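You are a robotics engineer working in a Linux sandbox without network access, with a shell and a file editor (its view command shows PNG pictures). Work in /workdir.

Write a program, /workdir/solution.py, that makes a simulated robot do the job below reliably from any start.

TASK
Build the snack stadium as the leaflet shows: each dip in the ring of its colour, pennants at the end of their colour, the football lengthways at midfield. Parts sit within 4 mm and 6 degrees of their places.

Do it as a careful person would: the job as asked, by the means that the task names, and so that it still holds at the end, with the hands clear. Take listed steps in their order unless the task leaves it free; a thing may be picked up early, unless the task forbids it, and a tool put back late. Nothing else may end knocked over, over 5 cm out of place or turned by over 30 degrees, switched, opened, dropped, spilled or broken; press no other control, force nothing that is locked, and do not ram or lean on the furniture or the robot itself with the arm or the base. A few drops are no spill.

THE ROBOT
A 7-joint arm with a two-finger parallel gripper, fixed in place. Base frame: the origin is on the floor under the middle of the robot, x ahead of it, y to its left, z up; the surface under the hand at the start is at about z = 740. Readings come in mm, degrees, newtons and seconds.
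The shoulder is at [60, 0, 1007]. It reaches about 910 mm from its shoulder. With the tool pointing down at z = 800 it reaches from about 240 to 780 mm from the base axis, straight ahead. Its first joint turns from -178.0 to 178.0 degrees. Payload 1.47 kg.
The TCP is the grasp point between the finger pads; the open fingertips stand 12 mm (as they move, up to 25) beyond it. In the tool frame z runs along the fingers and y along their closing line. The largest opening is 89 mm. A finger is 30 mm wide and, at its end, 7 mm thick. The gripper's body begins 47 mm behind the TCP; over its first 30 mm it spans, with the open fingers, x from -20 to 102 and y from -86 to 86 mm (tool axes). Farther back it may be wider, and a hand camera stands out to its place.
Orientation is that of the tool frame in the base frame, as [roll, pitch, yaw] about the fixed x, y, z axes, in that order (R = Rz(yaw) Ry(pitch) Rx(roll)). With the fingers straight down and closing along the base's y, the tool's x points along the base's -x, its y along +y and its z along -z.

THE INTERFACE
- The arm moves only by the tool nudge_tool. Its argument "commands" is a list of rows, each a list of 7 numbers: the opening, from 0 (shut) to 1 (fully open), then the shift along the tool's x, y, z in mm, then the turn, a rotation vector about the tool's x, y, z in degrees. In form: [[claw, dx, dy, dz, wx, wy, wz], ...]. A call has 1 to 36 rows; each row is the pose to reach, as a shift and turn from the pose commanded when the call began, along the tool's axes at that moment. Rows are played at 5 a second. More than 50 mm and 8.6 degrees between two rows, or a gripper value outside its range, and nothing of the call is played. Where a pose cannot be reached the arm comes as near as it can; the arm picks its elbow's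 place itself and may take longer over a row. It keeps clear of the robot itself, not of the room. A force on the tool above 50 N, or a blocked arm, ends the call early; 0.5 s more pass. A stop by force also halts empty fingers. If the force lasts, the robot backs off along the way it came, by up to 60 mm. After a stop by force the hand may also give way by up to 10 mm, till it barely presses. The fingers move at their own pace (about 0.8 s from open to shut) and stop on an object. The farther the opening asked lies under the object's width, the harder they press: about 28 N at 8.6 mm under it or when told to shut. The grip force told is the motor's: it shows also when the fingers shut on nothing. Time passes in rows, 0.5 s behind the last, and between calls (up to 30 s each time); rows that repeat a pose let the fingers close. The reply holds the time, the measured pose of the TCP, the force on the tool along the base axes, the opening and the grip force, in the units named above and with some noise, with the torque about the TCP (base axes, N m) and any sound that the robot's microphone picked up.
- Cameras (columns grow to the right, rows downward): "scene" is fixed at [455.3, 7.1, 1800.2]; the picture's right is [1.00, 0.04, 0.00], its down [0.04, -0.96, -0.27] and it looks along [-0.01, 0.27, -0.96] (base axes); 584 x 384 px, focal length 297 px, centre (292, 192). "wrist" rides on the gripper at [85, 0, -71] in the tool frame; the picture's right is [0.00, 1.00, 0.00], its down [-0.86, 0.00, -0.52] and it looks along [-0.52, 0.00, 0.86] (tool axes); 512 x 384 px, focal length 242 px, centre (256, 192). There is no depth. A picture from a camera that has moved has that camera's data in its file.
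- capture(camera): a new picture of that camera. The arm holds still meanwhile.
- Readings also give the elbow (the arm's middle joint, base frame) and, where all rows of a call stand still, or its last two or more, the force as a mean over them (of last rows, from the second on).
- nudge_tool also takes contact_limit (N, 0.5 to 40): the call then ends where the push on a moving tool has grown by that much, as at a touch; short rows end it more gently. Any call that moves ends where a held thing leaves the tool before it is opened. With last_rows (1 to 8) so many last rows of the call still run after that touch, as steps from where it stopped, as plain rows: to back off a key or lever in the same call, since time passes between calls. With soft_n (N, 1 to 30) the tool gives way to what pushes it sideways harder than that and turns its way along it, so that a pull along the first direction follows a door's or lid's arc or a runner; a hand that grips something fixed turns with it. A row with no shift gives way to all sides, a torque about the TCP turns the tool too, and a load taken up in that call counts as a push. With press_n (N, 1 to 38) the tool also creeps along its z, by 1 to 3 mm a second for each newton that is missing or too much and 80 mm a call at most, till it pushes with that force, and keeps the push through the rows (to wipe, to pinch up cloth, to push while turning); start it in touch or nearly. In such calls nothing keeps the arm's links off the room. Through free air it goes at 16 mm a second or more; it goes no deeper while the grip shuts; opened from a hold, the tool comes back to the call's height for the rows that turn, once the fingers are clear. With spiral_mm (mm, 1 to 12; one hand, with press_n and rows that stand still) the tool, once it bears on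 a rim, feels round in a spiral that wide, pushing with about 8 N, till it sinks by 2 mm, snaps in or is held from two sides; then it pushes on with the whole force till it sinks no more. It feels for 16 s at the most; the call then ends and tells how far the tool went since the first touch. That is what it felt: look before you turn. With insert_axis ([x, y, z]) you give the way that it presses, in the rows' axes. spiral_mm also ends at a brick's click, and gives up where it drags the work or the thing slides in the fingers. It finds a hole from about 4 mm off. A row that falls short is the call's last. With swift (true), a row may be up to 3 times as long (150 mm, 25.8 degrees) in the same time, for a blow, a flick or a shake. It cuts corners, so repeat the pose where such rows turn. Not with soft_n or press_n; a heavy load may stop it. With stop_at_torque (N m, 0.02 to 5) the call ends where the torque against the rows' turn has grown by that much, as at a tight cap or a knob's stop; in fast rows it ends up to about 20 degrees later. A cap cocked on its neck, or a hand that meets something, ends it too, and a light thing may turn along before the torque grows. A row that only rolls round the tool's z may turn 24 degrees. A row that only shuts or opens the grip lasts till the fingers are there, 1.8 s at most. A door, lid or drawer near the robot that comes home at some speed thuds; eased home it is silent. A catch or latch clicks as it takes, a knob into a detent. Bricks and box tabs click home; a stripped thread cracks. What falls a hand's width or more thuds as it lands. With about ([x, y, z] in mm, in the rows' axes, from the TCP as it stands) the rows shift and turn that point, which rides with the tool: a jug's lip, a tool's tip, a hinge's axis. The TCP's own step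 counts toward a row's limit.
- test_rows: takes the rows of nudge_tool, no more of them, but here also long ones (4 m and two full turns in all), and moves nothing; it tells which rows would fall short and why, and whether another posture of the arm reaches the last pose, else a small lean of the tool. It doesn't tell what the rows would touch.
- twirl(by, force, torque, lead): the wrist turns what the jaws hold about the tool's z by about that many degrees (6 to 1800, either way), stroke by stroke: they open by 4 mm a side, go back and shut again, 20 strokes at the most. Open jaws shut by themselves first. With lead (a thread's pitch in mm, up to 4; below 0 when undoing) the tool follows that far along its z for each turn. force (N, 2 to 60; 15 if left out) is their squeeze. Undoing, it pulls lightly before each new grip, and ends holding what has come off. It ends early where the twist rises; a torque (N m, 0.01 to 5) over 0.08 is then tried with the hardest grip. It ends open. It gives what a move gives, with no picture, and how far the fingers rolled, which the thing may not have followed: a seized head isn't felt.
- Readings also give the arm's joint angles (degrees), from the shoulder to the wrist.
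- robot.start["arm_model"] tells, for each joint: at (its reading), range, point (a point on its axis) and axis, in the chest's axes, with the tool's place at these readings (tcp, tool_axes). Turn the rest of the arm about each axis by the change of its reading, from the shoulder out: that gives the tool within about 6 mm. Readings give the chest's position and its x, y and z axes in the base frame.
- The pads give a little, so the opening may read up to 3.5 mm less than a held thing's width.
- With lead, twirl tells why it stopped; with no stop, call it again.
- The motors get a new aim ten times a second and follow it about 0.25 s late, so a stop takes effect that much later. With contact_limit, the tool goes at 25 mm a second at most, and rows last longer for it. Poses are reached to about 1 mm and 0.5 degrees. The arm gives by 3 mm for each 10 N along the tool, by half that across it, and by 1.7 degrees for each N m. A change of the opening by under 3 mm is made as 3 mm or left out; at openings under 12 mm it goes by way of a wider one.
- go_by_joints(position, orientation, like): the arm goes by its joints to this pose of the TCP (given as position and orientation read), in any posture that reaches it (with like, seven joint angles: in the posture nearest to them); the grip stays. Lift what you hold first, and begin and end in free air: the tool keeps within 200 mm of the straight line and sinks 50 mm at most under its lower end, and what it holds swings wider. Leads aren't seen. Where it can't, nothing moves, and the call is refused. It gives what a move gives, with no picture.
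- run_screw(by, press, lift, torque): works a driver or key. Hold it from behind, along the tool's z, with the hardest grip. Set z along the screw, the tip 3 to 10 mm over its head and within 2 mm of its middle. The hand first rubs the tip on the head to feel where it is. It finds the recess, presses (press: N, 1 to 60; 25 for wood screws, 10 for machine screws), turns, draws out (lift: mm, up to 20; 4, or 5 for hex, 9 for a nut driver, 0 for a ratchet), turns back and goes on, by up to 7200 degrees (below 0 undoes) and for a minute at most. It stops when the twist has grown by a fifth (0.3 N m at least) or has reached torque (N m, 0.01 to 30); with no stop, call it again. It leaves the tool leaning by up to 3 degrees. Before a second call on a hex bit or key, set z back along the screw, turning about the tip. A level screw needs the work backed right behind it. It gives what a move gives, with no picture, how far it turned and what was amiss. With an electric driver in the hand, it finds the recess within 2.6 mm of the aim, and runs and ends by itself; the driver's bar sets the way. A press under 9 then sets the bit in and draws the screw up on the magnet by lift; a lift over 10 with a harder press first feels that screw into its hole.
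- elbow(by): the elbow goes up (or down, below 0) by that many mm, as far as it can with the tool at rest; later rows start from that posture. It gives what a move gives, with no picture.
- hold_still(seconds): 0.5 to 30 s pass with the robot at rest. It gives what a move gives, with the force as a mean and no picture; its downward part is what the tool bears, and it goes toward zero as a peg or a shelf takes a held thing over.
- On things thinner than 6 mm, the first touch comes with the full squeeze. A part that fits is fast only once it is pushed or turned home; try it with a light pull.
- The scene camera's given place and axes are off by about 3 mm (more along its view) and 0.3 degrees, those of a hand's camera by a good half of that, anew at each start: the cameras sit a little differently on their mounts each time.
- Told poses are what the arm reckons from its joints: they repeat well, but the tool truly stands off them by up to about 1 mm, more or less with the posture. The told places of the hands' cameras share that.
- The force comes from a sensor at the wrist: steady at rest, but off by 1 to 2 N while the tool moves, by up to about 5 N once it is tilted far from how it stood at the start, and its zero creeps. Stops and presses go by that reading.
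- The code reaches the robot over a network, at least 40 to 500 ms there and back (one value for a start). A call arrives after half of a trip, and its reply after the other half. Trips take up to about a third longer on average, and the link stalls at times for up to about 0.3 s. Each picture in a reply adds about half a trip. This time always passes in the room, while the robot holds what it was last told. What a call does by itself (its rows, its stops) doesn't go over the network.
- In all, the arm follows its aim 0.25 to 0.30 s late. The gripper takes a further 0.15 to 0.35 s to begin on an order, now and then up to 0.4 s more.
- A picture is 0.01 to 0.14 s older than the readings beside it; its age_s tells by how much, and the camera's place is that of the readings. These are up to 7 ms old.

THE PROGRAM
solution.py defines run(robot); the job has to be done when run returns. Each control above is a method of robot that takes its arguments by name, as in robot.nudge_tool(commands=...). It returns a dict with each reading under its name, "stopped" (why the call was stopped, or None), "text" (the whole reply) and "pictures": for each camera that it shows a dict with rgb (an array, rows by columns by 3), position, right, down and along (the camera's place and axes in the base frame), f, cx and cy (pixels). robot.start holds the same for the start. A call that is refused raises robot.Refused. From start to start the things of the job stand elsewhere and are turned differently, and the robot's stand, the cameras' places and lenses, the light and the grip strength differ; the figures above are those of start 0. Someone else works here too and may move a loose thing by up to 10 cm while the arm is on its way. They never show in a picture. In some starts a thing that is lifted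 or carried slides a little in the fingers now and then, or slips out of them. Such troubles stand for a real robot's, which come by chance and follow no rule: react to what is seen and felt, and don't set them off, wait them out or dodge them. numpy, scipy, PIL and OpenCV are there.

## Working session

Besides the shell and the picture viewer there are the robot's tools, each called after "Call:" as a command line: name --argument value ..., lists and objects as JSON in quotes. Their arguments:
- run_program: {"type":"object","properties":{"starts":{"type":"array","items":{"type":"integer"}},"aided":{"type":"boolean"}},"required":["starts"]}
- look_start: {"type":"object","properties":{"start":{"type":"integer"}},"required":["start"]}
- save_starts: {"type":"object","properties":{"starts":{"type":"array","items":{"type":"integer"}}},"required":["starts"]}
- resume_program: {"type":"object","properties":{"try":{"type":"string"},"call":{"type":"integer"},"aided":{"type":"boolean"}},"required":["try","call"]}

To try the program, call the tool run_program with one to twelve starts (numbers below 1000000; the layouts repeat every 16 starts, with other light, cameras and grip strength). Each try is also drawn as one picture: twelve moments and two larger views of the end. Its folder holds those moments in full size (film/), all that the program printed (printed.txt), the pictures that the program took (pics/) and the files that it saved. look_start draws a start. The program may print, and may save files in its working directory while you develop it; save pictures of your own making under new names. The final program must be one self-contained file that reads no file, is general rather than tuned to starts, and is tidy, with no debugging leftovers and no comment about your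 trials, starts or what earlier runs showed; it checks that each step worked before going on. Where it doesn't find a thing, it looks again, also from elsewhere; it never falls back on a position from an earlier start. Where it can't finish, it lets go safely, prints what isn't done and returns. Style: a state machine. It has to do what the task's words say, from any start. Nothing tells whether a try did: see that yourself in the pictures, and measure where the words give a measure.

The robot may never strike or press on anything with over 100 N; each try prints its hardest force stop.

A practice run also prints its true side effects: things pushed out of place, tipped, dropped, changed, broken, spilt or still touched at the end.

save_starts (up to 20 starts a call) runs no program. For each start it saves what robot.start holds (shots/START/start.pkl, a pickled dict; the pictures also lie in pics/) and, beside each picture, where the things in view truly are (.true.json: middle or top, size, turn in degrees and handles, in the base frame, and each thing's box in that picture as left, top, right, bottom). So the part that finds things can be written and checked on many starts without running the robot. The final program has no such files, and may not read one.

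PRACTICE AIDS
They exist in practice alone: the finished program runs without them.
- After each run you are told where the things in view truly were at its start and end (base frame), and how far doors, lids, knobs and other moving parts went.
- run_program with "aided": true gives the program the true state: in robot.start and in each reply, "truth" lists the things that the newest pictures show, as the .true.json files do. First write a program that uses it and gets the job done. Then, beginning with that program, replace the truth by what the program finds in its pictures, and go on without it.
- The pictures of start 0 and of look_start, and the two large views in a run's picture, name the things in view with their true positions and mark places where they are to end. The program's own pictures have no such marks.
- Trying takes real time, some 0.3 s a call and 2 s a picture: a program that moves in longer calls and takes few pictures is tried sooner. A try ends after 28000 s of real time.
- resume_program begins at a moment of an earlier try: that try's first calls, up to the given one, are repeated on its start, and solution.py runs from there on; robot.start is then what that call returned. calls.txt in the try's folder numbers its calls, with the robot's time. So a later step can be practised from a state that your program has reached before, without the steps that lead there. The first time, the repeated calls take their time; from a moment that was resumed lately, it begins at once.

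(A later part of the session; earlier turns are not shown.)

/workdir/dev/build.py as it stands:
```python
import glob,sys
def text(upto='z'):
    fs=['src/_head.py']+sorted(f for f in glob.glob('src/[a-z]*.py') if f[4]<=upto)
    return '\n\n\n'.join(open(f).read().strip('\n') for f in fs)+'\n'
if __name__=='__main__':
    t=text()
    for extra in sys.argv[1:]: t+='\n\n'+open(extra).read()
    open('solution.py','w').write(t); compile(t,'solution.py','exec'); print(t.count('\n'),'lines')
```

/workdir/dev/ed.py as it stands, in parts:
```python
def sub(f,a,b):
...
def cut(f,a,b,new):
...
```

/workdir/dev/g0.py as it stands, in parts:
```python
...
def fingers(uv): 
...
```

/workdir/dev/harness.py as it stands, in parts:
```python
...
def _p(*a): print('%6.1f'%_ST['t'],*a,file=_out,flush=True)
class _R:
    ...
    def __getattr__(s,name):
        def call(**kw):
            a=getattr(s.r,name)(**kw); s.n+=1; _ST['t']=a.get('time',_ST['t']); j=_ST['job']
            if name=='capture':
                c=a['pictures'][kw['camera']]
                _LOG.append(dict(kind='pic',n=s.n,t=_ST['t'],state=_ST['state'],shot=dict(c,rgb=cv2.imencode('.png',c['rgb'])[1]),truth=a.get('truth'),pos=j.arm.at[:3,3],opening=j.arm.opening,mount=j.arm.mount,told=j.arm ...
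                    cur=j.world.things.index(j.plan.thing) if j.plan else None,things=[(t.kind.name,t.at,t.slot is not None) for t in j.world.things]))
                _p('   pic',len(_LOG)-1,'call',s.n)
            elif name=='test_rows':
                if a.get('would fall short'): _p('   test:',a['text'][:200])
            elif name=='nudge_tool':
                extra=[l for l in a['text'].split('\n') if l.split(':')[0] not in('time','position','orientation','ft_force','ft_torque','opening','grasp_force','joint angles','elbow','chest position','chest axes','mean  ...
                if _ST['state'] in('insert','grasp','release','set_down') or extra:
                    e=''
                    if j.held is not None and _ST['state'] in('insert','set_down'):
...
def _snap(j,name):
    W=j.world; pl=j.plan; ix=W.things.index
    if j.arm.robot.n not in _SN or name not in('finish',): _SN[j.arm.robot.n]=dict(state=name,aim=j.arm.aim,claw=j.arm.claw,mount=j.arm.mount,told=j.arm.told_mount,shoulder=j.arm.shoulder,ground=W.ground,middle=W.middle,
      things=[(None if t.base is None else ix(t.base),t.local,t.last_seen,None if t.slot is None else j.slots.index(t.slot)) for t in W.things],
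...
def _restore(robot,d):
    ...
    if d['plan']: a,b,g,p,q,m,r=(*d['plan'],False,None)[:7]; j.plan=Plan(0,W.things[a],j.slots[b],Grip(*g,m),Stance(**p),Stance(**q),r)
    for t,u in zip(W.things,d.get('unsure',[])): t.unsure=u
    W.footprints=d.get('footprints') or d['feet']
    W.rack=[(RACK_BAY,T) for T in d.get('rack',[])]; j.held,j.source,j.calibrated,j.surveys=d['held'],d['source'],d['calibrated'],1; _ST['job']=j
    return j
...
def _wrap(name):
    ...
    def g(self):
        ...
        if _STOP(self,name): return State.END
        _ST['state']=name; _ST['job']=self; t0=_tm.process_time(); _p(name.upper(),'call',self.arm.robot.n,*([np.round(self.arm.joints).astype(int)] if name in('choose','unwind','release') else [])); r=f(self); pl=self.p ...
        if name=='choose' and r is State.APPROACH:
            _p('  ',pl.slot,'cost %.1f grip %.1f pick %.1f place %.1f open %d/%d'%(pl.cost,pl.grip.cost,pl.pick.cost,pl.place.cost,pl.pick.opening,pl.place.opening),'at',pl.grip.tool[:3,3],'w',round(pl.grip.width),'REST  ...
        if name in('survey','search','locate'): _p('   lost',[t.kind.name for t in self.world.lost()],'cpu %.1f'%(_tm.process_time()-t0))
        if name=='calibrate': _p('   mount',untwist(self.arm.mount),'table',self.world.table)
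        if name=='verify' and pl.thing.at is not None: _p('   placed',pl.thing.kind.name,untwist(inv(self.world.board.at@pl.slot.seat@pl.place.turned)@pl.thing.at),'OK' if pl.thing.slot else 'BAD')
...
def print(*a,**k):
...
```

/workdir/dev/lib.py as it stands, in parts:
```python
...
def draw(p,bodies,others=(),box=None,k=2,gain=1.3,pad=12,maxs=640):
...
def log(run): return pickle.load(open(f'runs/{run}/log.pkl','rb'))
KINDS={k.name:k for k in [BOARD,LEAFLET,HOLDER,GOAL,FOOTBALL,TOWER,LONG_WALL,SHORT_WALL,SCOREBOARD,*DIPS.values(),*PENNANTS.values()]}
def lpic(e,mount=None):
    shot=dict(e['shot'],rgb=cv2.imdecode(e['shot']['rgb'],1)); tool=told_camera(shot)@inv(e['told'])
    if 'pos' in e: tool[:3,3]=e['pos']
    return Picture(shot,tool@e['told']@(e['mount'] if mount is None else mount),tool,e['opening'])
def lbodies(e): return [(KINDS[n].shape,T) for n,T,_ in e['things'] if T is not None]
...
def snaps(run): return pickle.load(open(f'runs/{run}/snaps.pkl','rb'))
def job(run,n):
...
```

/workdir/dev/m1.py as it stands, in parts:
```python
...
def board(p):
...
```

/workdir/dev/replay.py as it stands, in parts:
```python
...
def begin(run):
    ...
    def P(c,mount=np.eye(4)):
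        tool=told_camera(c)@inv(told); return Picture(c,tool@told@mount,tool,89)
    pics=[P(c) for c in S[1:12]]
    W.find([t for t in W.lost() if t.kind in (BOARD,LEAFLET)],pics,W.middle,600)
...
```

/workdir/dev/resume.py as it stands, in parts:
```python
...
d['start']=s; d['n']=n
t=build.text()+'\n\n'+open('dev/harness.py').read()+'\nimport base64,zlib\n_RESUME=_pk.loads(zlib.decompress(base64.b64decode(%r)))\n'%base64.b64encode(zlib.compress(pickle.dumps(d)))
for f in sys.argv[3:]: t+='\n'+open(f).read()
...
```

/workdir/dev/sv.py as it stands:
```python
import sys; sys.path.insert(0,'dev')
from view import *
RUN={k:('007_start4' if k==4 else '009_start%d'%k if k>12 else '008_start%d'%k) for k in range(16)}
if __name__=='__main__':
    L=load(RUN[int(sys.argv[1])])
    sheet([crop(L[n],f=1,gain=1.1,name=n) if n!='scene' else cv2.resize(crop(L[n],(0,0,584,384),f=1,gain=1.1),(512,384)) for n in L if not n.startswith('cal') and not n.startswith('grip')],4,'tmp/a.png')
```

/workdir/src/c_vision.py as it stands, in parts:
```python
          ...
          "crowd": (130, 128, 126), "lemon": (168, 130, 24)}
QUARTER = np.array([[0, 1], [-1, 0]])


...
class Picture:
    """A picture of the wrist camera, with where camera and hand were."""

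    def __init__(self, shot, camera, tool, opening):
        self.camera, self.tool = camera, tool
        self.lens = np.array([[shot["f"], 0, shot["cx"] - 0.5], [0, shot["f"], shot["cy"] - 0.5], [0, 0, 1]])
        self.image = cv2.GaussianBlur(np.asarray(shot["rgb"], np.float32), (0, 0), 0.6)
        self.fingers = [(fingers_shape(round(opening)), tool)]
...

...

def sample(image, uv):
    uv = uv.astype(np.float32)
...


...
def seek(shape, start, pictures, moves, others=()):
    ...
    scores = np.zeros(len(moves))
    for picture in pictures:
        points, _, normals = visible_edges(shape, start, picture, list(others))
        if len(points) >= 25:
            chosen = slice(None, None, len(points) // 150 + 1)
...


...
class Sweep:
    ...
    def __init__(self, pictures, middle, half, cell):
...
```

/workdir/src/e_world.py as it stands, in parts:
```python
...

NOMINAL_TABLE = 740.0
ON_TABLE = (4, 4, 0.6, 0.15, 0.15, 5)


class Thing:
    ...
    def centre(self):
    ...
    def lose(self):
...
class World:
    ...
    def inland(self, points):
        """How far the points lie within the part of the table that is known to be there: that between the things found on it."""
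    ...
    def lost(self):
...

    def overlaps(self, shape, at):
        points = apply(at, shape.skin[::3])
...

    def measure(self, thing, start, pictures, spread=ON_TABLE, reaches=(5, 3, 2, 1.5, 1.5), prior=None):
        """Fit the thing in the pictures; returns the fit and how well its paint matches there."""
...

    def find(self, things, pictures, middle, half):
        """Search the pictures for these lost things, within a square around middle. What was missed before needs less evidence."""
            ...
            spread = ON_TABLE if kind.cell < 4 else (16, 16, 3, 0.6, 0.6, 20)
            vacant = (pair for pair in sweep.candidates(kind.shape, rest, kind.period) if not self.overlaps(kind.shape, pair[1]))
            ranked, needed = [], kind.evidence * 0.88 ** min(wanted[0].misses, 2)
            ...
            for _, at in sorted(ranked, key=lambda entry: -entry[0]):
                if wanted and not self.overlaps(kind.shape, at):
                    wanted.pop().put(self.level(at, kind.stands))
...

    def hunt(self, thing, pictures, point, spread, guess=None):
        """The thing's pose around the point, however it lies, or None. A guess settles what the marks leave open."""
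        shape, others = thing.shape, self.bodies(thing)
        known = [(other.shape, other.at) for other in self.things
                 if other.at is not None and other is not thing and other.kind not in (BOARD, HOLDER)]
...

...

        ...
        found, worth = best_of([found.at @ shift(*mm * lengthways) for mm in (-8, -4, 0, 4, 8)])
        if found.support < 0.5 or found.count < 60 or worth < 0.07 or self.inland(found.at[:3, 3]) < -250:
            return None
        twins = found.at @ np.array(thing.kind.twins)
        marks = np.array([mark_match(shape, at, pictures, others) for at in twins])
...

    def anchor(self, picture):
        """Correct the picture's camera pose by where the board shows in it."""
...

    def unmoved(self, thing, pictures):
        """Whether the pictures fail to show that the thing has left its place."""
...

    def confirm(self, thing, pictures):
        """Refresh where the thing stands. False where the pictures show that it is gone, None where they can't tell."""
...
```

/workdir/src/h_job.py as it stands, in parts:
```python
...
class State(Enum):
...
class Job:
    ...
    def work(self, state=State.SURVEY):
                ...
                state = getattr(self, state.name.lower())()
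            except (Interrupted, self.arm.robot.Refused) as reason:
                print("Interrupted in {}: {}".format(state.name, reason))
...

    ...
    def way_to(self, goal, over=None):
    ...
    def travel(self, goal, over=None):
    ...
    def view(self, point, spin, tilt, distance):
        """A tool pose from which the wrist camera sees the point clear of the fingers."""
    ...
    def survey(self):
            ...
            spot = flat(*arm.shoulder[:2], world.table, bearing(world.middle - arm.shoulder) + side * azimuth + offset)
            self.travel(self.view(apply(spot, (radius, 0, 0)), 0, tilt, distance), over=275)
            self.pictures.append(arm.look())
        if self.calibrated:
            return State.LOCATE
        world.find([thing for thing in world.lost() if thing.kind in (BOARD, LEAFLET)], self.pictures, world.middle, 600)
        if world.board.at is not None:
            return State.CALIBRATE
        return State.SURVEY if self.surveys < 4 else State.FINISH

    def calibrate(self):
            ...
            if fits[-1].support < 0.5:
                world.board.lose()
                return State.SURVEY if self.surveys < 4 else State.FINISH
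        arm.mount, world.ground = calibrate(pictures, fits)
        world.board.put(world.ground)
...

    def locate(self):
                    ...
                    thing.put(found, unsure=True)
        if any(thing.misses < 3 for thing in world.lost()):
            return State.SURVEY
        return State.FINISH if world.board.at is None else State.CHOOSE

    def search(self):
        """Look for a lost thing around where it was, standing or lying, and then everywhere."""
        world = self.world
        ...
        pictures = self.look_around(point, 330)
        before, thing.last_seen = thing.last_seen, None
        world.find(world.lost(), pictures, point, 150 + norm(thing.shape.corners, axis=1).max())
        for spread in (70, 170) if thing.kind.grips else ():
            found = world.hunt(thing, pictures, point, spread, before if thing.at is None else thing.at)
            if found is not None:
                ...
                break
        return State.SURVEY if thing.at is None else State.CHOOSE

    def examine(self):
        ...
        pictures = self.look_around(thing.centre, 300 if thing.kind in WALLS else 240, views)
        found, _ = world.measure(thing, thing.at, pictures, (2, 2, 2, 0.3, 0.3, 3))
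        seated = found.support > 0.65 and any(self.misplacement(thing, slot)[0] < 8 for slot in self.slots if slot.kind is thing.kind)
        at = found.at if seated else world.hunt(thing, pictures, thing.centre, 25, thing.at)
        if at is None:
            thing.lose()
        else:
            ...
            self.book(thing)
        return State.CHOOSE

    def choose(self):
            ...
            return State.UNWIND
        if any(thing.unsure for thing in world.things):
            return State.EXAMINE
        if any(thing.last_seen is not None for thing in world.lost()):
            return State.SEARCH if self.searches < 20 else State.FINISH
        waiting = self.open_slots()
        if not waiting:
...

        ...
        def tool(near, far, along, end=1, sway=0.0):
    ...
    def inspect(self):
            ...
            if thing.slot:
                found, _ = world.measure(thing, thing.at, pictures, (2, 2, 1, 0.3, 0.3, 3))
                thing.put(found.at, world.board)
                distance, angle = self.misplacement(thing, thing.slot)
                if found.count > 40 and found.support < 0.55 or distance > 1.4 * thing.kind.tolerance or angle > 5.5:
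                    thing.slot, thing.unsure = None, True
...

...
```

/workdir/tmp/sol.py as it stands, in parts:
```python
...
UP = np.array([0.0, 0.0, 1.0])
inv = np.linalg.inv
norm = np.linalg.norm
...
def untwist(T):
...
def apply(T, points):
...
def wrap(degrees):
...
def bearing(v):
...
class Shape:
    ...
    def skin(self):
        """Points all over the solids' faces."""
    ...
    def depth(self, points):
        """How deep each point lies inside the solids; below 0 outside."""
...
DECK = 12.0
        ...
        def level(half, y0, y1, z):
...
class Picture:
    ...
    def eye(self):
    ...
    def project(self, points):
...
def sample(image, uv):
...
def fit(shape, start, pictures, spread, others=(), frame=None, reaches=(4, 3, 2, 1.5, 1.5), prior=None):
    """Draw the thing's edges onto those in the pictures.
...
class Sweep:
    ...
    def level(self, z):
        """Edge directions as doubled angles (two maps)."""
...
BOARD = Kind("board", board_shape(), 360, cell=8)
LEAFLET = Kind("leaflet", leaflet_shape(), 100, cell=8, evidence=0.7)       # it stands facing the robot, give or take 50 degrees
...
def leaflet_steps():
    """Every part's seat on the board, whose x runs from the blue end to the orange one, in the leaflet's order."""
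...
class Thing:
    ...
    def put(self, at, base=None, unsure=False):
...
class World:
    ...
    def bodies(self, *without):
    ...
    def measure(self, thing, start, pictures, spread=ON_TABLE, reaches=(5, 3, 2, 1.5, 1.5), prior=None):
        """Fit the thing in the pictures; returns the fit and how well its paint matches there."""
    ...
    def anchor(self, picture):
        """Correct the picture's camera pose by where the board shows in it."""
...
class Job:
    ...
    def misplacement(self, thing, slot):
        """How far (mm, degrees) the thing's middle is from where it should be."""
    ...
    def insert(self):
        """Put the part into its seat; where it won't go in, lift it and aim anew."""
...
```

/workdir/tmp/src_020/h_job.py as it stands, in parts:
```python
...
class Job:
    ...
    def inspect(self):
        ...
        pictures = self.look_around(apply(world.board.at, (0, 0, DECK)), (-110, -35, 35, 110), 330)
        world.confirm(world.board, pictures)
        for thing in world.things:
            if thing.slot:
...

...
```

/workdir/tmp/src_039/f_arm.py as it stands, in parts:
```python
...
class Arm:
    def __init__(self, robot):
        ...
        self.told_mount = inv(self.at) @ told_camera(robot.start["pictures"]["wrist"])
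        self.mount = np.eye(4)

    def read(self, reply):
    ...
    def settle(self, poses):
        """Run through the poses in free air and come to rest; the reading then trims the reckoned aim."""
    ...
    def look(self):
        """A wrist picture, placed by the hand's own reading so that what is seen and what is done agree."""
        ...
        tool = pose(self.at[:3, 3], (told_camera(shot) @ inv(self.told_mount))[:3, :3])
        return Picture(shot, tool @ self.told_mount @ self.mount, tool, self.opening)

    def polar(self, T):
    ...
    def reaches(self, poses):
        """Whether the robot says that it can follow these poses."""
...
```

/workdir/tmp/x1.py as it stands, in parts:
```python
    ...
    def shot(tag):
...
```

```bash
cd /workdir && for r in 045_start32 045_start30 045_start33; do echo == $r; grep -n "mount" runs/$r/debug.txt; awk '/INSPECT/{c++} c==1' runs/$r/debug.txt | grep -v "pic\|final" | head -28 | cut -c1-120; done
```

```text
== 045_start32
20:  76.8    mount [ 1.55 -0.52  0.51  0.03 -0.13 -0.02] table 740.4196406206659
1276.6 INSPECT call 627
1299.5      fit board s0.57 p0.80 n143 [-1.71 -0.65 -0.06 -0.    0.    0.15]
1299.5      fit board s0.79 p0.84 n134 [ 0.04 -1.27 -0.08  0.    0.   -0.17]
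1299.5      fit board s0.77 p0.83 n140 [-0.8  -0.61 -0.07  0.    0.   -0.16]
1299.5      fit board s0.62 p0.76 n143 [-0.52 -0.54 -0.03  0.    0.    0.08]
1299.5      fit long wall s0.80 p0.90 n838 [ 0.01 -0.32 -0.56  0.29 -0.13  0.29]
1299.5      fit long wall s0.92 p0.87 n1141 [ 0.    0.18 -0.33 -0.02 -0.16  0.16]
1299.5      fit short wall s0.70 p0.84 n720 [-0.01  1.95 -0.9   0.16  0.05  0.17]
1299.5      fit short wall s0.77 p0.95 n698 [-0.    0.59 -0.21 -0.12  0.04  0.29]
1299.5      fit goal post s0.56 p0.78 n1114 [ 0.23 -0.19  0.1   0.07 -0.18 -1.04]
1299.5      fit goal post s0.67 p0.46 n1099 [-0.27  0.24 -0.28 -0.06  0.1   0.3 ]
1299.5      fit scoreboard s0.77 p0.48 n659 [ 0.9  -1.02 -1.09 -0.26 -0.08  0.31]
1299.5      fit blue pennant s0.65 p0.77 n351 [ 0.06  1.   -0.17 -0.14  0.05  0.08]
1299.5      fit orange pennant s0.53 p0.79 n362 [-0.92  0.9  -0.48 -0.11 -0.12  1.12]
1299.5      fit orange pennant s0.77 p0.85 n268 [-0.29  0.43 -0.5  -0.13  0.06  0.41]
1299.5      fit blue pennant s0.59 p0.76 n273 [ 0.78  0.57 -0.27  0.02 -0.    0.83]
1299.5      fit tower s0.56 p0.55 n830 [-0.44  3.33 -0.06  0.02  0.06  0.14]
1299.5      fit tower s0.62 p0.81 n690 [ 0.26 -0.69 -0.75 -0.05  0.04  0.25]
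1299.5      fit tower s0.60 p0.60 n665 [-0.79  1.64  0.02 -0.13  0.08 -0.3 ]
1299.5      fit tower s0.45 p0.72 n836 [ 0.44 -1.26 -0.75  0.05 -0.05 -0.97]
1299.5      fit football s0.94 p0.85 n224 [-0.55  0.22 -0.09 -0.   -0.   -0.16]
1299.5      fit red dip s0.47 p0.77 n638 [-0.78  0.29 -0.1  -0.   -0.02  0.1 ]
1299.5      fit green dip s0.40 p0.97 n639 [-0.51 -1.04 -0.37  0.03  0.    0.12]
1299.5      fit yellow dip s0.57 p0.92 n650 [-0.07  0.32  0.26  0.01  0.01 -0.08]
1299.5      fit white dip s0.59 p0.87 n652 [ 0.02  0.47  0.18 -0.03 -0.04  0.04]
1299.5 CHOOSE call 640 [ -4   4  66 112 -22  76 122]
1299.5 UNWIND call 640 [ -4   4  66 112 -22  76 122]
1310.5 CHOOSE call 642 [ 49 -15   2 114   0  81   0]
== 045_start30
20:  77.2    mount [ 1.43  0.76  1.34  0.06 -0.09  0.04] table 739.9479145256254
1072.9 INSPECT call 515
1092.8      fit board s0.99 p0.59 n143 [-0.54 -0.63 -0.09  0.    0.    0.27]
1092.8      fit board s0.97 p0.61 n136 [-0.36 -0.38 -0.09  0.    0.    0.19]
1092.8      fit board s0.81 p0.63 n134 [ 0.1  -0.63 -0.08  0.   -0.    0.24]
1092.8      fit board s0.96 p0.62 n132 [ 0.   -0.64 -0.09 -0.   -0.    0.17]
1092.8      fit long wall s0.79 p0.55 n827 [ 0.   -0.13  0.46  0.1   0.04  0.09]
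1092.8      fit long wall s0.96 p0.67 n1172 [0.   0.14 0.37 0.18 0.05 0.05]
1092.8      fit short wall s0.98 p0.36 n690 [ 0.16  2.56 -1.75  0.19  0.02  0.09]
1092.8      fit short wall s0.91 p0.70 n742 [ 0.   -0.1  -2.12 -0.2  -0.02  0.09]
1092.8      fit goal post s0.78 p0.81 n1106 [-0.75  0.57 -0.44 -0.29 -0.07  0.94]
1092.8      fit goal post s0.65 p0.58 n1108 [1.08 0.38 0.39 0.05 0.3  1.38]
1092.8      fit scoreboard s0.93 p0.57 n654 [ 2.1  -0.71 -1.07  0.1   0.06  0.4 ]
1092.8      fit blue pennant s0.80 p0.66 n275 [ 0.85  0.82 -0.29 -0.09  0.04 -0.08]
1092.8      fit orange pennant s0.78 p0.43 n302 [-0.82  0.17 -0.58 -0.13  0.05  0.03]
1092.8      fit orange pennant s0.70 p0.66 n288 [-1.35 -0.29 -0.15  0.06 -0.06  0.03]
1092.8      fit blue pennant s0.72 p0.71 n341 [ 0.25  0.96 -0.62  0.05  0.03 -0.15]
1092.8      fit tower s0.69 p0.49 n812 [ 0.45  0.49 -0.89 -0.09  0.16  0.42]
1092.8      fit tower s0.82 p0.48 n822 [ 0.68 -0.53 -0.94  0.05  0.07  1.21]
1092.8      fit tower s0.77 p0.58 n713 [-0.59  2.37 -0.84  0.05  0.07 -0.62]
1092.8      fit tower s0.73 p0.50 n723 [-0.29  3.07 -0.77 -0.08  0.04 -0.01]
1092.8      fit football s0.93 p0.50 n224 [-0.07 -0.28  0.45  0.   -0.    0.4 ]
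1092.8      fit red dip s0.63 p0.74 n632 [ 0.8   1.07 -0.41 -0.01 -0.01  0.09]
1092.8      fit green dip s0.52 p0.52 n639 [ 0.73  1.75 -0.35 -0.01  0.03  0.11]
1092.8      fit yellow dip s0.71 p0.64 n648 [ 0.34  1.17 -0.59 -0.04  0.02 -0.2 ]
1092.8      fit white dip s0.72 p0.46 n650 [ 0.32  1.23 -0.51 -0.01 -0.01 -0.08]
1092.8 CHOOSE call 528 [ 102   10  -63  108   27   79 -126]
1092.8 UNWIND call 528 [ 102   10  -63  108   27   79 -126]
1103.2 CHOOSE call 530 [ 51 -15   1 114   0  81   0]
== 045_start33
20:  86.7    mount [ 0.91 -2.46  0.79  0.11  0.1   0.08] table 740.4877625632547
1165.2 INSPECT call 497
1189.1      fit board s1.00 p0.72 n144 [-0.2  -0.77 -0.08 -0.    0.    0.04]
1189.1      fit board s1.00 p0.74 n145 [ 0.24 -0.68 -0.09  0.   -0.    0.02]
1189.1      fit board s0.99 p0.77 n145 [ 1.22 -0.69 -0.12  0.   -0.    0.01]
1189.1      fit board s1.00 p0.75 n143 [ 0.48 -0.95 -0.04 -0.   -0.    0.05]
1189.1      fit long wall s0.99 p0.56 n1134 [ 0.    0.61 -0.4   0.39 -0.01 -0.16]
1189.1      fit long wall s0.86 p0.60 n851 [ 0.    0.12  0.88  0.03 -0.   -0.02]
1189.1      fit short wall s0.79 p0.54 n722 [-0.    0.71  1.87 -0.32  0.    0.03]
1189.1      fit short wall s0.97 p0.68 n721 [-0.   -1.05  2.68  0.33 -0.   -0.04]
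1189.1      fit goal post s0.81 p0.35 n1113 [ 1.05 -0.3   1.62 -0.04 -0.04 -0.34]
1189.1      fit goal post s0.74 p0.31 n1110 [-0.44  0.07  1.15 -0.1  -0.11  0.5 ]
1189.1      fit scoreboard s0.93 p0.35 n659 [ 0.23 -0.06 -0.23  0.15  0.03 -0.06]
1189.1      fit blue pennant s0.88 p0.67 n371 [-1.53  0.66  0.29 -0.14  0.04 -0.61]
1189.1      fit orange pennant s0.91 p0.74 n339 [-0.93 -0.09 -0.31  0.   -0.   -0.16]
1189.1      fit orange pennant s0.77 p0.61 n262 [-1.74  0.84 -0.36 -0.09 -0.03 -0.5 ]
1189.1      fit blue pennant s0.81 p0.82 n271 [-1.54 -0.65 -0.03  0.06 -0.06  0.42]
1189.1      fit tower s0.78 p0.77 n807 [-0.73  0.32  0.57 -0.07  0.05 -0.74]
1189.1      fit tower s0.81 p0.84 n694 [ 0.7   0.1  -0.13 -0.04  0.12 -0.02]
1189.1      fit tower s0.85 p0.77 n840 [-0.46 -0.29  0.33  0.03  0.14 -0.96]
1189.1      fit tower s0.82 p0.69 n711 [ 0.43  0.69  0.12 -0.08  0.01  0.11]
1189.1      fit football s0.97 p0.65 n224 [-0.96 -0.07  0.33  0.   -0.01 -0.02]
1189.1      fit red dip s0.76 p0.71 n639 [ 0.28 -0.55 -0.03  0.02  0.08  0.05]
1189.1      fit green dip s0.73 p0.83 n638 [0.36 0.94 0.06 0.01 0.07 0.07]
1189.1      fit yellow dip s0.82 p0.65 n653 [ 0.42 -0.13 -0.09 -0.05 -0.07 -0.11]
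1189.1      fit white dip s0.84 p0.65 n651 [ 0.48  0.51  0.22  0.01 -0.05  0.1 ]
1189.1 FINISH call 510
1194.4 !! The snack stadium is built.
```

```bash
cd /workdir && cat > tmp/i1.py <<'E'
import sys; sys.path.insert(0,'dev')
from lib import *
run=sys.argv[1]; L=log(run); S=snaps(run)
n=next(k for k in sorted(S) if S[k]['state']=='inspect'); j=job(run,n); W=j.world
idx=[i for i,e in enumerate(L) if e['state']=='inspect'][:4]; print(idx, L[0]['shot']['f'])
pics=[lpic(L[i]) for i in idx]
for p in pics:
    f=fit(BOARD.shape,W.board.at,[p],(5,5,5,1,1,2),W.bodies(W.board)); print('free board',f.support,untwist(inv(W.board.at)@f.at))
    W.anchor(p)
ims=[draw(p,[(t.shape,t.at) for t in W.things if t.slot or t is W.board],box='auto',maxs=800) for p in pics[:2]]
h=max(i.shape[0] for i in ims); cv2.imwrite('tmp/o.png',np.hstack([np.pad(i,((0,h-i.shape[0]),(0,0),(0,0))) for i in ims]))
for t in L[idx[-1]]['truth']: 
    print(t['name'],apply(inv(W.board.at),t['centre']).round(1),t.get('turn'),t.get('tilt'))
E
python tmp/i1.py 045_start32
```

```text
[171, 172, 173, 174] 242.2
free board 0.99310344 [ 0.32 -1.18 -4.89 -0.13  0.12  0.14]
free board 1.0 [ 0.28 -1.6  -4.62 -0.11 -0.01  0.13]
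free board 0.99310344 [-2.86 -1.01 -4.79  0.1  -0.16  0.16]
free board 1.0 [-2.91 -1.02 -4.74  0.01 -0.2   0.14]
stadium field [-0.6 -1.8 20.5] None 0
corner tower [ 148.5 -111.7   49. ] None 0
corner tower [-151.2  108.2   48.1] None 0
corner tower [149.3 108.2  48.4] None 0
corner tower [-150.6 -111.7   48.6] None 0
long stadium wall [  -1.4 -112.1   40.8] None 0
long stadium wall [ -0.6 107.8  40.3] None 0
short stadium wall [149.3  -1.4  40.7] None 0
short stadium wall [-151.2   -2.9   40.4] None 0
salsa dip [-63.   72.9  29.3] None 0
guacamole dip [60.7 72.7 29.4] None 0
queso dip [-63.3 -74.9  29.6] None 0
sour cream dip [ 61.8 -75.1  29.8] None 0
goal post [-113.1   -1.7   63.4] None 0
goal post [111.8  -1.8  63.7] None 0
scoreboard [ -0.6 107.9  82.3] None 0
```

View /workdir/tmp/o.png

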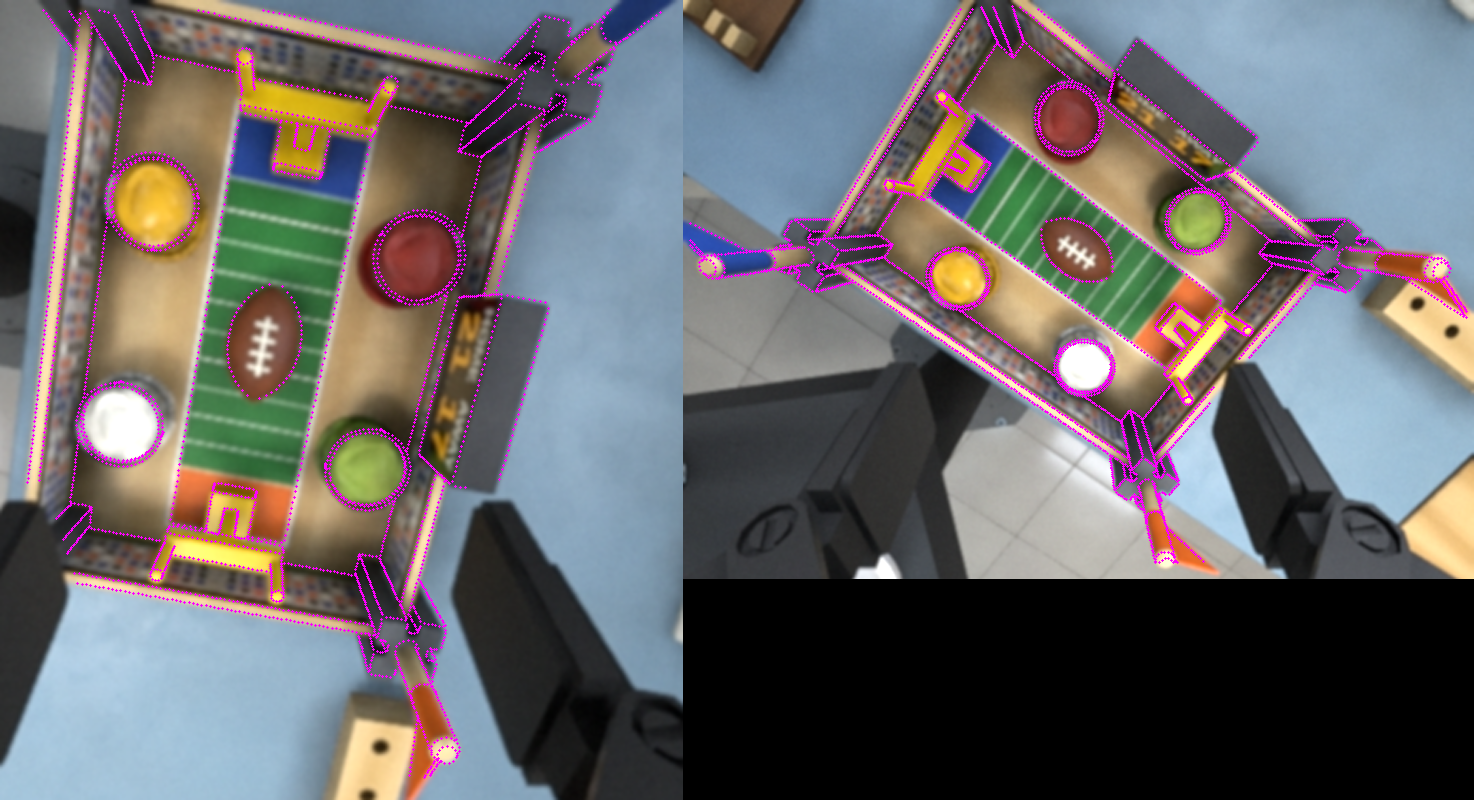

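```bash
cd /workdir && cat > tmp/i2.py <<'E'
import sys; sys.path.insert(0,'dev')
from lib import *
for run in ['045_start32','045_start33','045_start30']:
    L=log(run); S=snaps(run); j=job(run,min(k for k in S if S[k]['state']=='choose')); W=j.world
    pics=[lpic(e,j.arm.mount) for e in L[11:16]]
    ys=np.arange(34,44.1,.5); out=[]
    for p in pics[:1]+pics[2:3]:
        f=fit(BOARD.shape,W.board.at,[p],(5,5,5,1,1,2))
        for side in (1,-1):
            pts=np.array([[(x,side*y,DECK+.5) for y in ys] for x in np.arange(-80,80,1.)])
            out.append(np.median(sample(p.image,p.project(apply(f.at,pts))),0))
    m=np.mean(out,0); print(run,'y',np.round(norm(np.diff(m,axis=0),axis=1)).astype(int))
    xs=np.arange(127,137.1,.5); out=[]
    for p in pics[:1]+pics[2:3]:
        f=fit(BOARD.shape,W.board.at,[p],(5,5,5,1,1,2))
        for side in (1,-1):
            pts=np.array([[(side*x,y,DECK+.5) for x in xs] for y in np.r_[-33:-15,15:33]])
            out.append(np.median(sample(p.image,p.project(apply(f.at,pts))),0))
    m=np.mean(out,0); print(run,'x',np.round(norm(np.diff(m,axis=0),axis=1)).astype(int))
print(ys[1:]-.25); print(xs[1:]-.25)
E
python tmp/i2.py
```

```text
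045_start32 y [ 0  0  1  1  2  5 11 20 29 35 36 30 19  7  7 14 17 17 13  9]
045_start32 x [ 0  0  1  2  3  5  7 11 17 23 26 23 16  6  6 13 15 13  8  5]
045_start33 y [ 1  0  1  1  1  2  4  8 25 51 65 54 29  8  7 13 17 16 11  7]
045_start33 x [ 0  1  1  1  1  2  5 12 25 37 41 29 14  5  4  9 12 11  7  4]
045_start30 y [ 0  0  1  1  2  4  9 19 33 47 51 43 26  9 12 22 25 21 15  8]
045_start30 x [ 0  1  1  1  3  5  8 12 20 27 33 31 22  9  6 16 19 13  7  4]
[34.25 34.75 35.25 35.75 36.25 36.75 37.25 37.75 38.25 38.75 39.25 39.75 40.25 40.75 41.25 41.75 42.25 42.75 43.25 43.75]
[127.25 127.75 128.25 128.75 129.25 129.75 130.25 130.75 131.25 131.75 132.25 132.75 133.25 133.75 134.25 134.75 135.25 135.75 136.25 136.75]
```

```bash
cd /workdir && cat > tmp/i3.py <<'E'
import sys; sys.path.insert(0,'dev')
from lib import *
import glob,os
for run in sys.argv[1:]:
    L=log(run); S=snaps(run)
    n=next((k for k in sorted(S) if S[k]['state']=='inspect'),None)
    if n is None: continue
    idx=[i for i,e in enumerate(L) if e['state']=='inspect'][:4]
    for mode in ('anchor','none','soft'):
        j=job(run,n); W=j.world; pics=[lpic(L[i]) for i in idx]
        if mode=='anchor':
            for p in pics: W.anchor(p)
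        elif mode=='soft':
            for p in pics:
                f=fit(BOARD.shape,W.board.at,[p],(2,2,3,.1,.1,.5),W.bodies(W.board),reaches=(4,3,2))
                T=W.level(f.at); p.camera=W.level(W.board.at)@inv(T)@p.camera
        else:
            f=fit(BOARD.shape,W.board.at,pics,(2,2,.3,.1,.1,.5),W.bodies(W.board),reaches=(4,3,2.5)); W.board.put(f.at)
        r=[]
        for t in W.things:
            if t.slot:
                f,p=W.measure(t,t.at,pics,(2,2,1,.3,.3,3)); t.put(f.at,W.board); r.append((f.support,*j.misplacement(t,t.slot)))
        r=np.array(r); print(run,mode,'s min %.2f mean %.2f  d max %.1f mean %.1f  a max %.1f'%(r[:,0].min(),r[:,0].mean(),r[:,1].max(),r[:,1].mean(),r[:,2].max()),flush=True)
E
python tmp/i3.py 045_start32 045_start30 045_start33 045_start25 045_start29
```

```text
045_start32 anchor s min 0.40 mean 0.65  d max 2.5 mean 1.2  a max 1.1
045_start32 none s min 0.51 mean 0.75  d max 1.7 mean 1.0  a max 0.8
045_start32 soft s min 0.43 mean 0.60  d max 2.0 mean 1.1  a max 1.1
045_start30 anchor s min 0.52 mean 0.78  d max 3.4 mean 1.7  a max 1.7
045_start30 none s min 0.57 mean 0.80  d max 1.8 mean 0.9  a max 1.4
045_start30 soft s min 0.53 mean 0.76  d max 2.3 mean 1.2  a max 1.4
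045_start33 anchor s min 0.73 mean 0.84  d max 2.9 mean 1.4  a max 1.4
045_start33 none s min 0.74 mean 0.87  d max 1.9 mean 1.0  a max 1.0
045_start33 soft s min 0.73 mean 0.88  d max 1.8 mean 1.1  a max 1.1
045_start25 anchor s min 0.47 mean 0.69  d max 2.7 mean 1.3  a max 3.1
045_start25 none s min 0.45 mean 0.75  d max 2.1 mean 1.2  a max 3.1
045_start25 soft s min 0.45 mean 0.70  d max 2.7 mean 1.2  a max 2.6
045_start29 anchor s min 0.67 mean 0.84  d max 2.5 mean 1.2  a max 1.6
045_start29 none s min 0.66 mean 0.85  d max 2.4 mean 1.1  a max 1.7
045_start29 soft s min 0.67 mean 0.85  d max 2.3 mean 1.0  a max 1.7
```

```bash
cd /workdir && cat > tmp/i4.py <<'E'
import sys; sys.path.insert(0,'dev')
from lib import *
import glob,os
seen={}
for r in sorted(glob.glob('runs/0*')):
    r=r[5:]; n=int(r.split('start')[1])
    if int(r[:3])<20 or 33<=int(r[:3])<=42 or not os.path.exists(f'runs/{r}/snaps.pkl'): continue
    S=snaps(r); k=next((k for k in sorted(S) if S[k]['state']=='choose'),None)
    if k is None or not S[k]['calibrated'] or k>80: continue
    seen[n]=(r,S[k])
for n,(r,d) in sorted(seen.items()):
    W=World(leaflet_steps(),d['middle']); R={}
    for t,(b,l,s,k) in zip(W.things,d['things']):
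        if s is not None: R.setdefault(t.kind.name,[]).append(s)
    rest=[norm(T[:2,3]) for k,v in R.items() if k not in('board','leaflet') for T in v]
    lf=R.get('leaflet',[np.eye(4)])[0]
    print(r,'board %.0f leaflet %.0f (facing %.0f) parts %.0f..%.0f middle %.0f'%(norm(R['board'][0][:2,3]),norm(lf[:2,3]),wrap(bearing(lf[:3,1])-bearing(lf[:3,3])),min(rest),max(rest),norm(d['middle'][:2])))
E
python tmp/i4.py
```

```text
021_start4 board 433 leaflet 709 (facing 4) parts 337..734 middle 490
026_start5 board 477 leaflet 763 (facing -2) parts 404..722 middle 555
026_start6 board 578 leaflet 848 (facing -1) parts 465..883 middle 599
030_start7 board 556 leaflet 798 (facing -9) parts 412..849 middle 430
027_start8 board 476 leaflet 642 (facing -116) parts 404..800 middle 421
030_start9 board 405 leaflet 692 (facing -1) parts 360..726 middle 451
026_start10 board 526 leaflet 817 (facing -5) parts 381..754 middle 477
030_start11 board 525 leaflet 808 (facing 1) parts 418..811 middle 512
030_start12 board 537 leaflet 813 (facing 6) parts 463..792 middle 554
030_start13 board 480 leaflet 769 (facing 6) parts 394..724 middle 383
030_start14 board 498 leaflet 753 (facing -3) parts 398..843 middle 511
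032_start16 board 485 leaflet 811 (facing 1) parts 455..822 middle 534
032_start17 board 591 leaflet 831 (facing 2) parts 497..805 middle 523
031_start18 board 479 leaflet 742 (facing 8) parts 360..797 middle 441
031_start19 board 527 leaflet 775 (facing 5) parts 445..735 middle 545
031_start20 board 432 leaflet 707 (facing 4) parts 336..732 middle 394
032_start21 board 476 leaflet 761 (facing -2) parts 404..721 middle 501
032_start22 board 578 leaflet 849 (facing -1) parts 466..884 middle 501
032_start23 board 556 leaflet 798 (facing -9) parts 413..851 middle 466
032_start24 board 477 leaflet 724 (facing -3) parts 404..802 middle 435
045_start25 board 405 leaflet 693 (facing -1) parts 360..727 middle 406
045_start29 board 480 leaflet 770 (facing 6) parts 394..725 middle 379
045_start30 board 497 leaflet 750 (facing -3) parts 398..842 middle 447
045_start32 board 486 leaflet 811 (facing 1) parts 456..824 middle 553
045_start33 board 590 leaflet 830 (facing 2) parts 496..804 middle 580
```

```bash
cd /workdir && cp -r src tmp/src_045 && PYTHONPATH=dev python - <<'E'
from ed import *
sub('src/c_vision.py','''QUARTER = np.array([[0, 1], [-1, 0]])
''','''FINGER_GREY = (40.15, 38.31, 36.92)
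QUARTER = np.array([[0, 1], [-1, 0]])
''')
sub('src/c_vision.py','''    def __init__(self, shot, camera, tool, opening):
''','''    def __init__(self, shot, camera, tool, opening, gains):
''')
sub('src/c_vision.py','''np.asarray(shot["rgb"], np.float32), (0, 0), 0.6)''','''np.asarray(shot["rgb"] * gains, np.float32), (0, 0), 0.6)''')
sub('src/c_vision.py','''def sample(image, uv):''','''def white_balance(pictures):
    """Gains that take out most of the colour cast, judged by the grey of the fingers."""
    inner = np.s_[20:355, 20:-20]
    greys = [np.log(picture.image[inner][cv2.erode(1 - picture.clear, np.ones((21, 21)))[inner] > 0] + 0.1).mean(0) for picture in pictures]
    cast = np.mean(greys, 0) - np.log(FINGER_GREY)
    return np.exp(0.8 * (cast.mean() - cast))


def sample(image, uv):''')
sub('src/f_arm.py','''        self.mount = np.eye(4)
''','''        self.mount, self.gains = np.eye(4), np.ones(3)
''')
sub('src/f_arm.py','''tool, self.opening)
''','''tool, self.opening, self.gains)
''')
cut('src/e_world.py','''    def overlaps(self, shape, at):''','''    def measure(''','''    def vacant(self, kind, at):
        """Whether such a thing may stand there on the table: in the arm's range, the leaflet behind the board, and in nothing else."""
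        radius, points, board = norm(at[:2, 3]), apply(at, kind.shape.skin[::3]), self.board.at
        if board is not None:
            foot = apply(inv(board), [at[:3, 3]]) * (1, 1, 0) + UP
            if BOARD.shape.depth(foot)[0] > 0 or kind is LEAFLET and radius < norm(board[:2, 3]):
                return False
        return NEAREST < radius < FARTHEST and all((other.depth(apply(inv(there), points)) > -2).mean() < 0.35 for other, there in self.bodies())

''')
sub('src/e_world.py','NOMINAL_TABLE = 740.0\n','NOMINAL_TABLE = 740.0\nNEAREST, FARTHEST, HIGHEST = 200, 1000, 160\n')
sub('src/e_world.py','if not self.overlaps(kind.shape, pair[1]))','if self.vacant(kind, pair[1]))')
sub('src/e_world.py','if wanted and not self.overlaps(kind.shape, at):','if wanted and self.vacant(kind, at):')
sub('src/e_world.py','''        if found.support < 0.5 or found.count < 60 or worth < 0.07 or self.inland(found.at[:3, 3]) < -250:
            return None
''','''        centre = (found.at @ shape.middle)[:3, 3]
        remote = self.inland(centre) < -250 or norm(centre[:2]) > FARTHEST or centre[2] > self.table + HIGHEST
        if found.support < 0.5 or found.count < 60 or worth < 0.07 or remote:
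            return None
''')
cut('src/e_world.py','''    def anchor(self, picture):''','''    def unmoved(''','')
H='src/h_job.py'
sub(H,'''            except (Interrupted, self.arm.robot.Refused) as reason:''','''            except Exception as reason:''')
sub(H,'''            self.travel(self.view(apply(spot, (radius, 0, 0)), 0, tilt, distance), over=275)
            self.pictures.append(arm.look())
        if self.calibrated:
            return State.LOCATE
        world.find([thing for thing in world.lost() if thing.kind in (BOARD, LEAFLET)], self.pictures, world.middle, 600)
        if world.board.at is not None:
            return State.CALIBRATE
        return State.SURVEY if self.surveys < 4 else State.FINISH
''','''            way = self.way_to(self.view(apply(spot, (radius, 0, 0)), 0, tilt, distance), over=275)
            if arm.reaches(way):
                arm.settle(way)
                self.pictures.append(arm.look())
        if self.calibrated:
            return State.LOCATE
        gains = white_balance(self.pictures)
        arm.gains = arm.gains * gains
        for picture in self.pictures:
            picture.image *= gains
        world.find([thing for thing in world.lost() if thing.kind in (BOARD, LEAFLET)], self.pictures, world.middle, 600)
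        return State.CHOOSE if world.board.at is None else State.CALIBRATE
''')
sub(H,'''                world.board.lose()
                return State.SURVEY if self.surveys < 4 else State.FINISH
''','''                self.world = World(self.slots, world.middle)
                return State.CHOOSE
''')
sub(H,'''        if any(thing.misses < 3 for thing in world.lost()):
            return State.SURVEY
        return State.FINISH if world.board.at is None else State.CHOOSE
''','''        return State.CHOOSE
''')
sub(H,'''        before, thing.last_seen = thing.last_seen, None
        world.find(''','''        before, thing.last_seen = thing.last_seen, None
        if not pictures:
            return State.CHOOSE
        world.find(''')
sub(H,'''        return State.SURVEY if thing.at is None else State.CHOOSE
''','''        return State.CHOOSE
''')
sub(H,'''"""Look for a lost thing around where it was, standing or lying, and then everywhere."""''','''"""Look for a lost thing around where it was, standing or lying."""''')
sub(H,'''        seated = found.support > 0.65 and any(self.misplacement(thing, slot)[0] < 8 for slot in self.slots if slot.kind is thing.kind)
        at = found.at if seated else world.hunt(thing, pictures, thing.centre, 25, thing.at)
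        if at is None:
''','''        seated = any(self.misplacement(thing, slot)[0] < 8 for slot in self.slots if slot.kind is thing.kind)
        at = world.hunt(thing, pictures, thing.centre, 25, thing.at) if pictures and (found.support < 0.65 or not seated) else None
        if at is None and seated and found.support > 0.42 and found.support * paint > 0.2 * (found.support < 0.65):
            at = found.at
        if at is None:
''')
sub(H,'''        found, _ = world.measure(thing, thing.at, pictures, (2, 2, 2, 0.3, 0.3, 3))
        seated''','''        found, paint = world.measure(thing, thing.at, pictures, (2, 2, 2, 0.3, 0.3, 3))
        seated''')
sub(H,'''        if any(thing.unsure for thing in world.things):
            return State.EXAMINE
        if any(thing.last_seen is not None for thing in world.lost()):
            return State.SEARCH if self.searches < 20 else State.FINISH
''','''        if not self.calibrated:
            return State.SURVEY if self.surveys < 4 else State.FINISH
        if any(thing.unsure for thing in world.things) and world.board.at is not None:
            return State.EXAMINE
        if any(thing.last_seen is not None for thing in world.lost()):
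            return State.SEARCH if self.searches < 20 else State.FINISH
        if any(thing.misses < 3 for thing in world.lost()):
            return State.SURVEY
        if world.board.at is None:
            return State.FINISH
''')
sub(H,'''        for picture in pictures:
            world.anchor(picture)
''','''        world.confirm(world.board, pictures)
''')
sub(H,'''                found, _ = world.measure(thing, thing.at, pictures, (2, 2, 1, 0.3, 0.3, 3))''','''                found, paint = world.measure(thing, thing.at, pictures, (2, 2, 1, 0.3, 0.3, 3))''')
sub(H,'''                if found.count > 40 and found.support < 0.55 or distance''','''                if found.count > 40 and found.support < (0.35 if paint > 0.3 else 0.5) or distance''')
sub('dev/lib.py',"tool,e['opening'])","tool,e['opening'],e.get('gains',np.ones(3)) if gains is None else gains)")
sub('dev/lib.py',"def lpic(e,mount=None):","def lpic(e,mount=None,gains=None):")
sub('dev/harness.py',"mount=j.arm.mount,told=j.arm.told_mount,held","gains=j.arm.gains,mount=j.arm.mount,told=j.arm.told_mount,held")
sub('dev/harness.py',"claw=j.arm.claw,","claw=j.arm.claw,gains=j.arm.gains,")
sub('dev/harness.py',"    for t,u in zip(W.things,d.get('unsure',[])): t.unsure=u\n","    for t,u in zip(W.things,d.get('unsure',[])): t.unsure=u\n    j.arm.gains=d.get('gains',np.ones(3))\n")
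sub('dev/harness.py',"; r=f(self); pl=self.plan\n","""
        try: r=f(self)
        except (Interrupted,self.arm.robot.Refused): raise
        except Exception: _p('!! CRASH',_tb.format_exc()); raise
        pl=self.plan
""")
sub('dev/harness.py',"'table',self.world.table)","'table',self.world.table,'gains',self.arm.gains)")
sub('dev/replay.py',"return Picture(c,tool@told@mount,tool,89)\n    pics=[P(c) for c in S[1:12]]","return Picture(c,tool@told@mount,tool,89,G[0])\n    G=[np.ones(3)]; G[0]=white_balance([P(c) for c in S[1:12]]); print(run,'gains',G[0]); pics=[P(c) for c in S[1:12]]")
E
cat dev/resume.py | head -30; python dev/replay.py 045_start31
```

```text
"""usage: resume.py RUN CALL [extra.py]: builds solution.py that carries on from that snapshot"""
import sys,pickle,base64,zlib,re; sys.path.insert(0,'dev'); import build, numpy as np
run,n=sys.argv[1],int(sys.argv[2]); d=pickle.load(open(f'runs/{run}/snaps.pkl','rb'))[n]
s=pickle.load(open('shots/0/start.pkl','rb'))
s={k:v for k,v in s.items() if k!='truth'}
for c in s['pictures'].values(): c['rgb']=np.zeros_like(c['rgb'])
from lib import feet
if not d.get('footprints'): d['feet']=feet(run)
d['start']=s; d['n']=n
t=build.text()+'\n\n'+open('dev/harness.py').read()+'\nimport base64,zlib\n_RESUME=_pk.loads(zlib.decompress(base64.b64decode(%r)))\n'%base64.b64encode(zlib.compress(pickle.dumps(d)))
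for f in sys.argv[3:]: t+='\n'+open(f).read()
open('solution.py','w').write(t); compile(t,'solution.py','exec'); print('resume',d['state'],n)
045_start31 gains [0.88 1.   1.14]
    long wall [482. 427.] -179 -> [482. 426.] -179 s0.82 p0.74 n2150
    long wall [482. 385.] -179 -> [482. 385.] -179 s0.91 p0.70 n2413
    long wall [518. 466.] -179 -> [522. 466.] -179 s0.53 p0.62 n1865
    long wall [488. 466.] -179 -> [487. 465.] -179 s0.52 p0.64 n1767
    long wall [446. 466.] -179 -> [441. 465.] -179 s0.59 p0.68 n1641
    long wall [446. 508.] -179 -> [440. 504.] -179 s0.59 p0.50 n1393
    long wall [521. 505.] -179 -> [521. 506.] -179 s0.54 p0.46 n1595
    long wall [ 275. -482.] -92 -> [ 271. -485.] -93 s0.29 p0.53 n1345
    short wall [482. 466.] -178 -> [481. 465.] -179 s0.80 p0.86 n1037
    short wall [482. 505.] -178 -> [481. 505.] -179 s0.75 p0.60 n1156
    short wall [ 272. -524.] -94 -> [ 268. -526.] -95 s0.26 p0.34 n878
    short wall [ 251. -518.] -90 -> [ 252. -517.] -90 s0.25 p0.25 n825
    short wall [ 272. -485.] -94 -> [ 269. -484.] -94 s0.30 p0.42 n998
    short wall [ 278. -455.] -90 -> [ 278. -456.] -89 s0.24 p0.50 n1118
    short wall [ 296. -521.] -94 -> [ 295. -521.] -95 s0.18 p0.46 n991
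    short wall [ 278. -386.] -90 -> [ 277. -383.] -90 s0.32 p0.47 n1265
[('long wall', array([482., 426.])), ('long wall', array([482., 385.])), ('short wall', array([481., 505.])), ('short wall', array([481., 465.]))]
    long wall [482. 426.] -179 -> [482. 425.] -179 s0.90 p0.71 n1428
    long wall [482. 385.] -179 -> [483. 386.] -179 s0.90 p0.67 n1731
    short wall [481. 505.] -179 -> [481. 505.] -179 s0.72 p0.61 n987
    short wall [481. 465.] -179 -> [481. 465.] -179 s0.92 p0.92 n1105
[('long wall', array([482., 425.])), ('long wall', array([483., 386.])), ('short wall', array([481., 505.])), ('short wall', array([481., 465.]))]
```

```bash
cd /workdir && PYTHONPATH=dev python - <<'E'
from ed import *
H='src/h_job.py'
sub(H,'''        at = world.hunt(thing, pictures, thing.centre, 25, thing.at) if pictures and (found.support < 0.65 or not seated) else None
        if at is None and seated and found.support > 0.42 and found.support * paint > 0.2 * (found.support < 0.65):
''','''        at = found.at if seated and found.support > 0.65 else world.hunt(thing, pictures, thing.centre, 25, thing.at)
        if at is None and seated and found.support > 0.42 and paint > 0.3:
''')
sub('src/e_world.py','''        shape, others = thing.shape, self.bodies(thing)
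        known =''','''        if not pictures:
            return None
        shape, others = thing.shape, self.bodies(thing)
        known =''')
E
python dev/build.py dev/harness.py tmp/stop3.py
```

```text
2245 lines
```

Call:
save_starts --starts '[5000,5001,5002,5003,5004,5005,5006,5007,5008,5009,5010,5011,5012,5013,5014,5015,5016,5017,5018,5019]'

```text
shots/5000: start.pkl, pics/000_scene.true.json, pics/000_wrist.true.json
shots/5001: start.pkl, pics/000_scene.true.json, pics/000_wrist.true.json
shots/5002: start.pkl, pics/000_scene.true.json, pics/000_wrist.true.json
shots/5003: start.pkl, pics/000_scene.true.json, pics/000_wrist.true.json
shots/5004: start.pkl, pics/000_scene.true.json, pics/000_wrist.true.json
shots/5005: start.pkl, pics/000_scene.true.json, pics/000_wrist.true.json
shots/5006: start.pkl, pics/000_scene.true.json, pics/000_wrist.true.json
shots/5007: start.pkl, pics/000_scene.true.json, pics/000_wrist.true.json
shots/5008: start.pkl, pics/000_scene.true.json, pics/000_wrist.true.json
shots/5009: start.pkl, pics/000_scene.true.json, pics/000_wrist.true.json
shots/5010: start.pkl, pics/000_scene.true.json, pics/000_wrist.true.json
shots/5011: start.pkl, pics/000_scene.true.json, pics/000_wrist.true.json
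shots/5012: start.pkl, pics/000_scene.true.json, pics/000_wrist.true.json
shots/5013: start.pkl, pics/000_scene.true.json, pics/000_wrist.true.json
shots/5014: start.pkl, pics/000_scene.true.json, pics/000_wrist.true.json
shots/5015: start.pkl, pics/000_scene.true.json, pics/000_wrist.true.json
shots/5016: start.pkl, pics/000_scene.true.json, pics/000_wrist.true.json
shots/5017: start.pkl, pics/000_scene.true.json, pics/000_wrist.true.json
shots/5018: start.pkl, pics/000_scene.true.json, pics/000_wrist.true.json
shots/5019: start.pkl, pics/000_scene.true.json, pics/000_wrist.true.json
```

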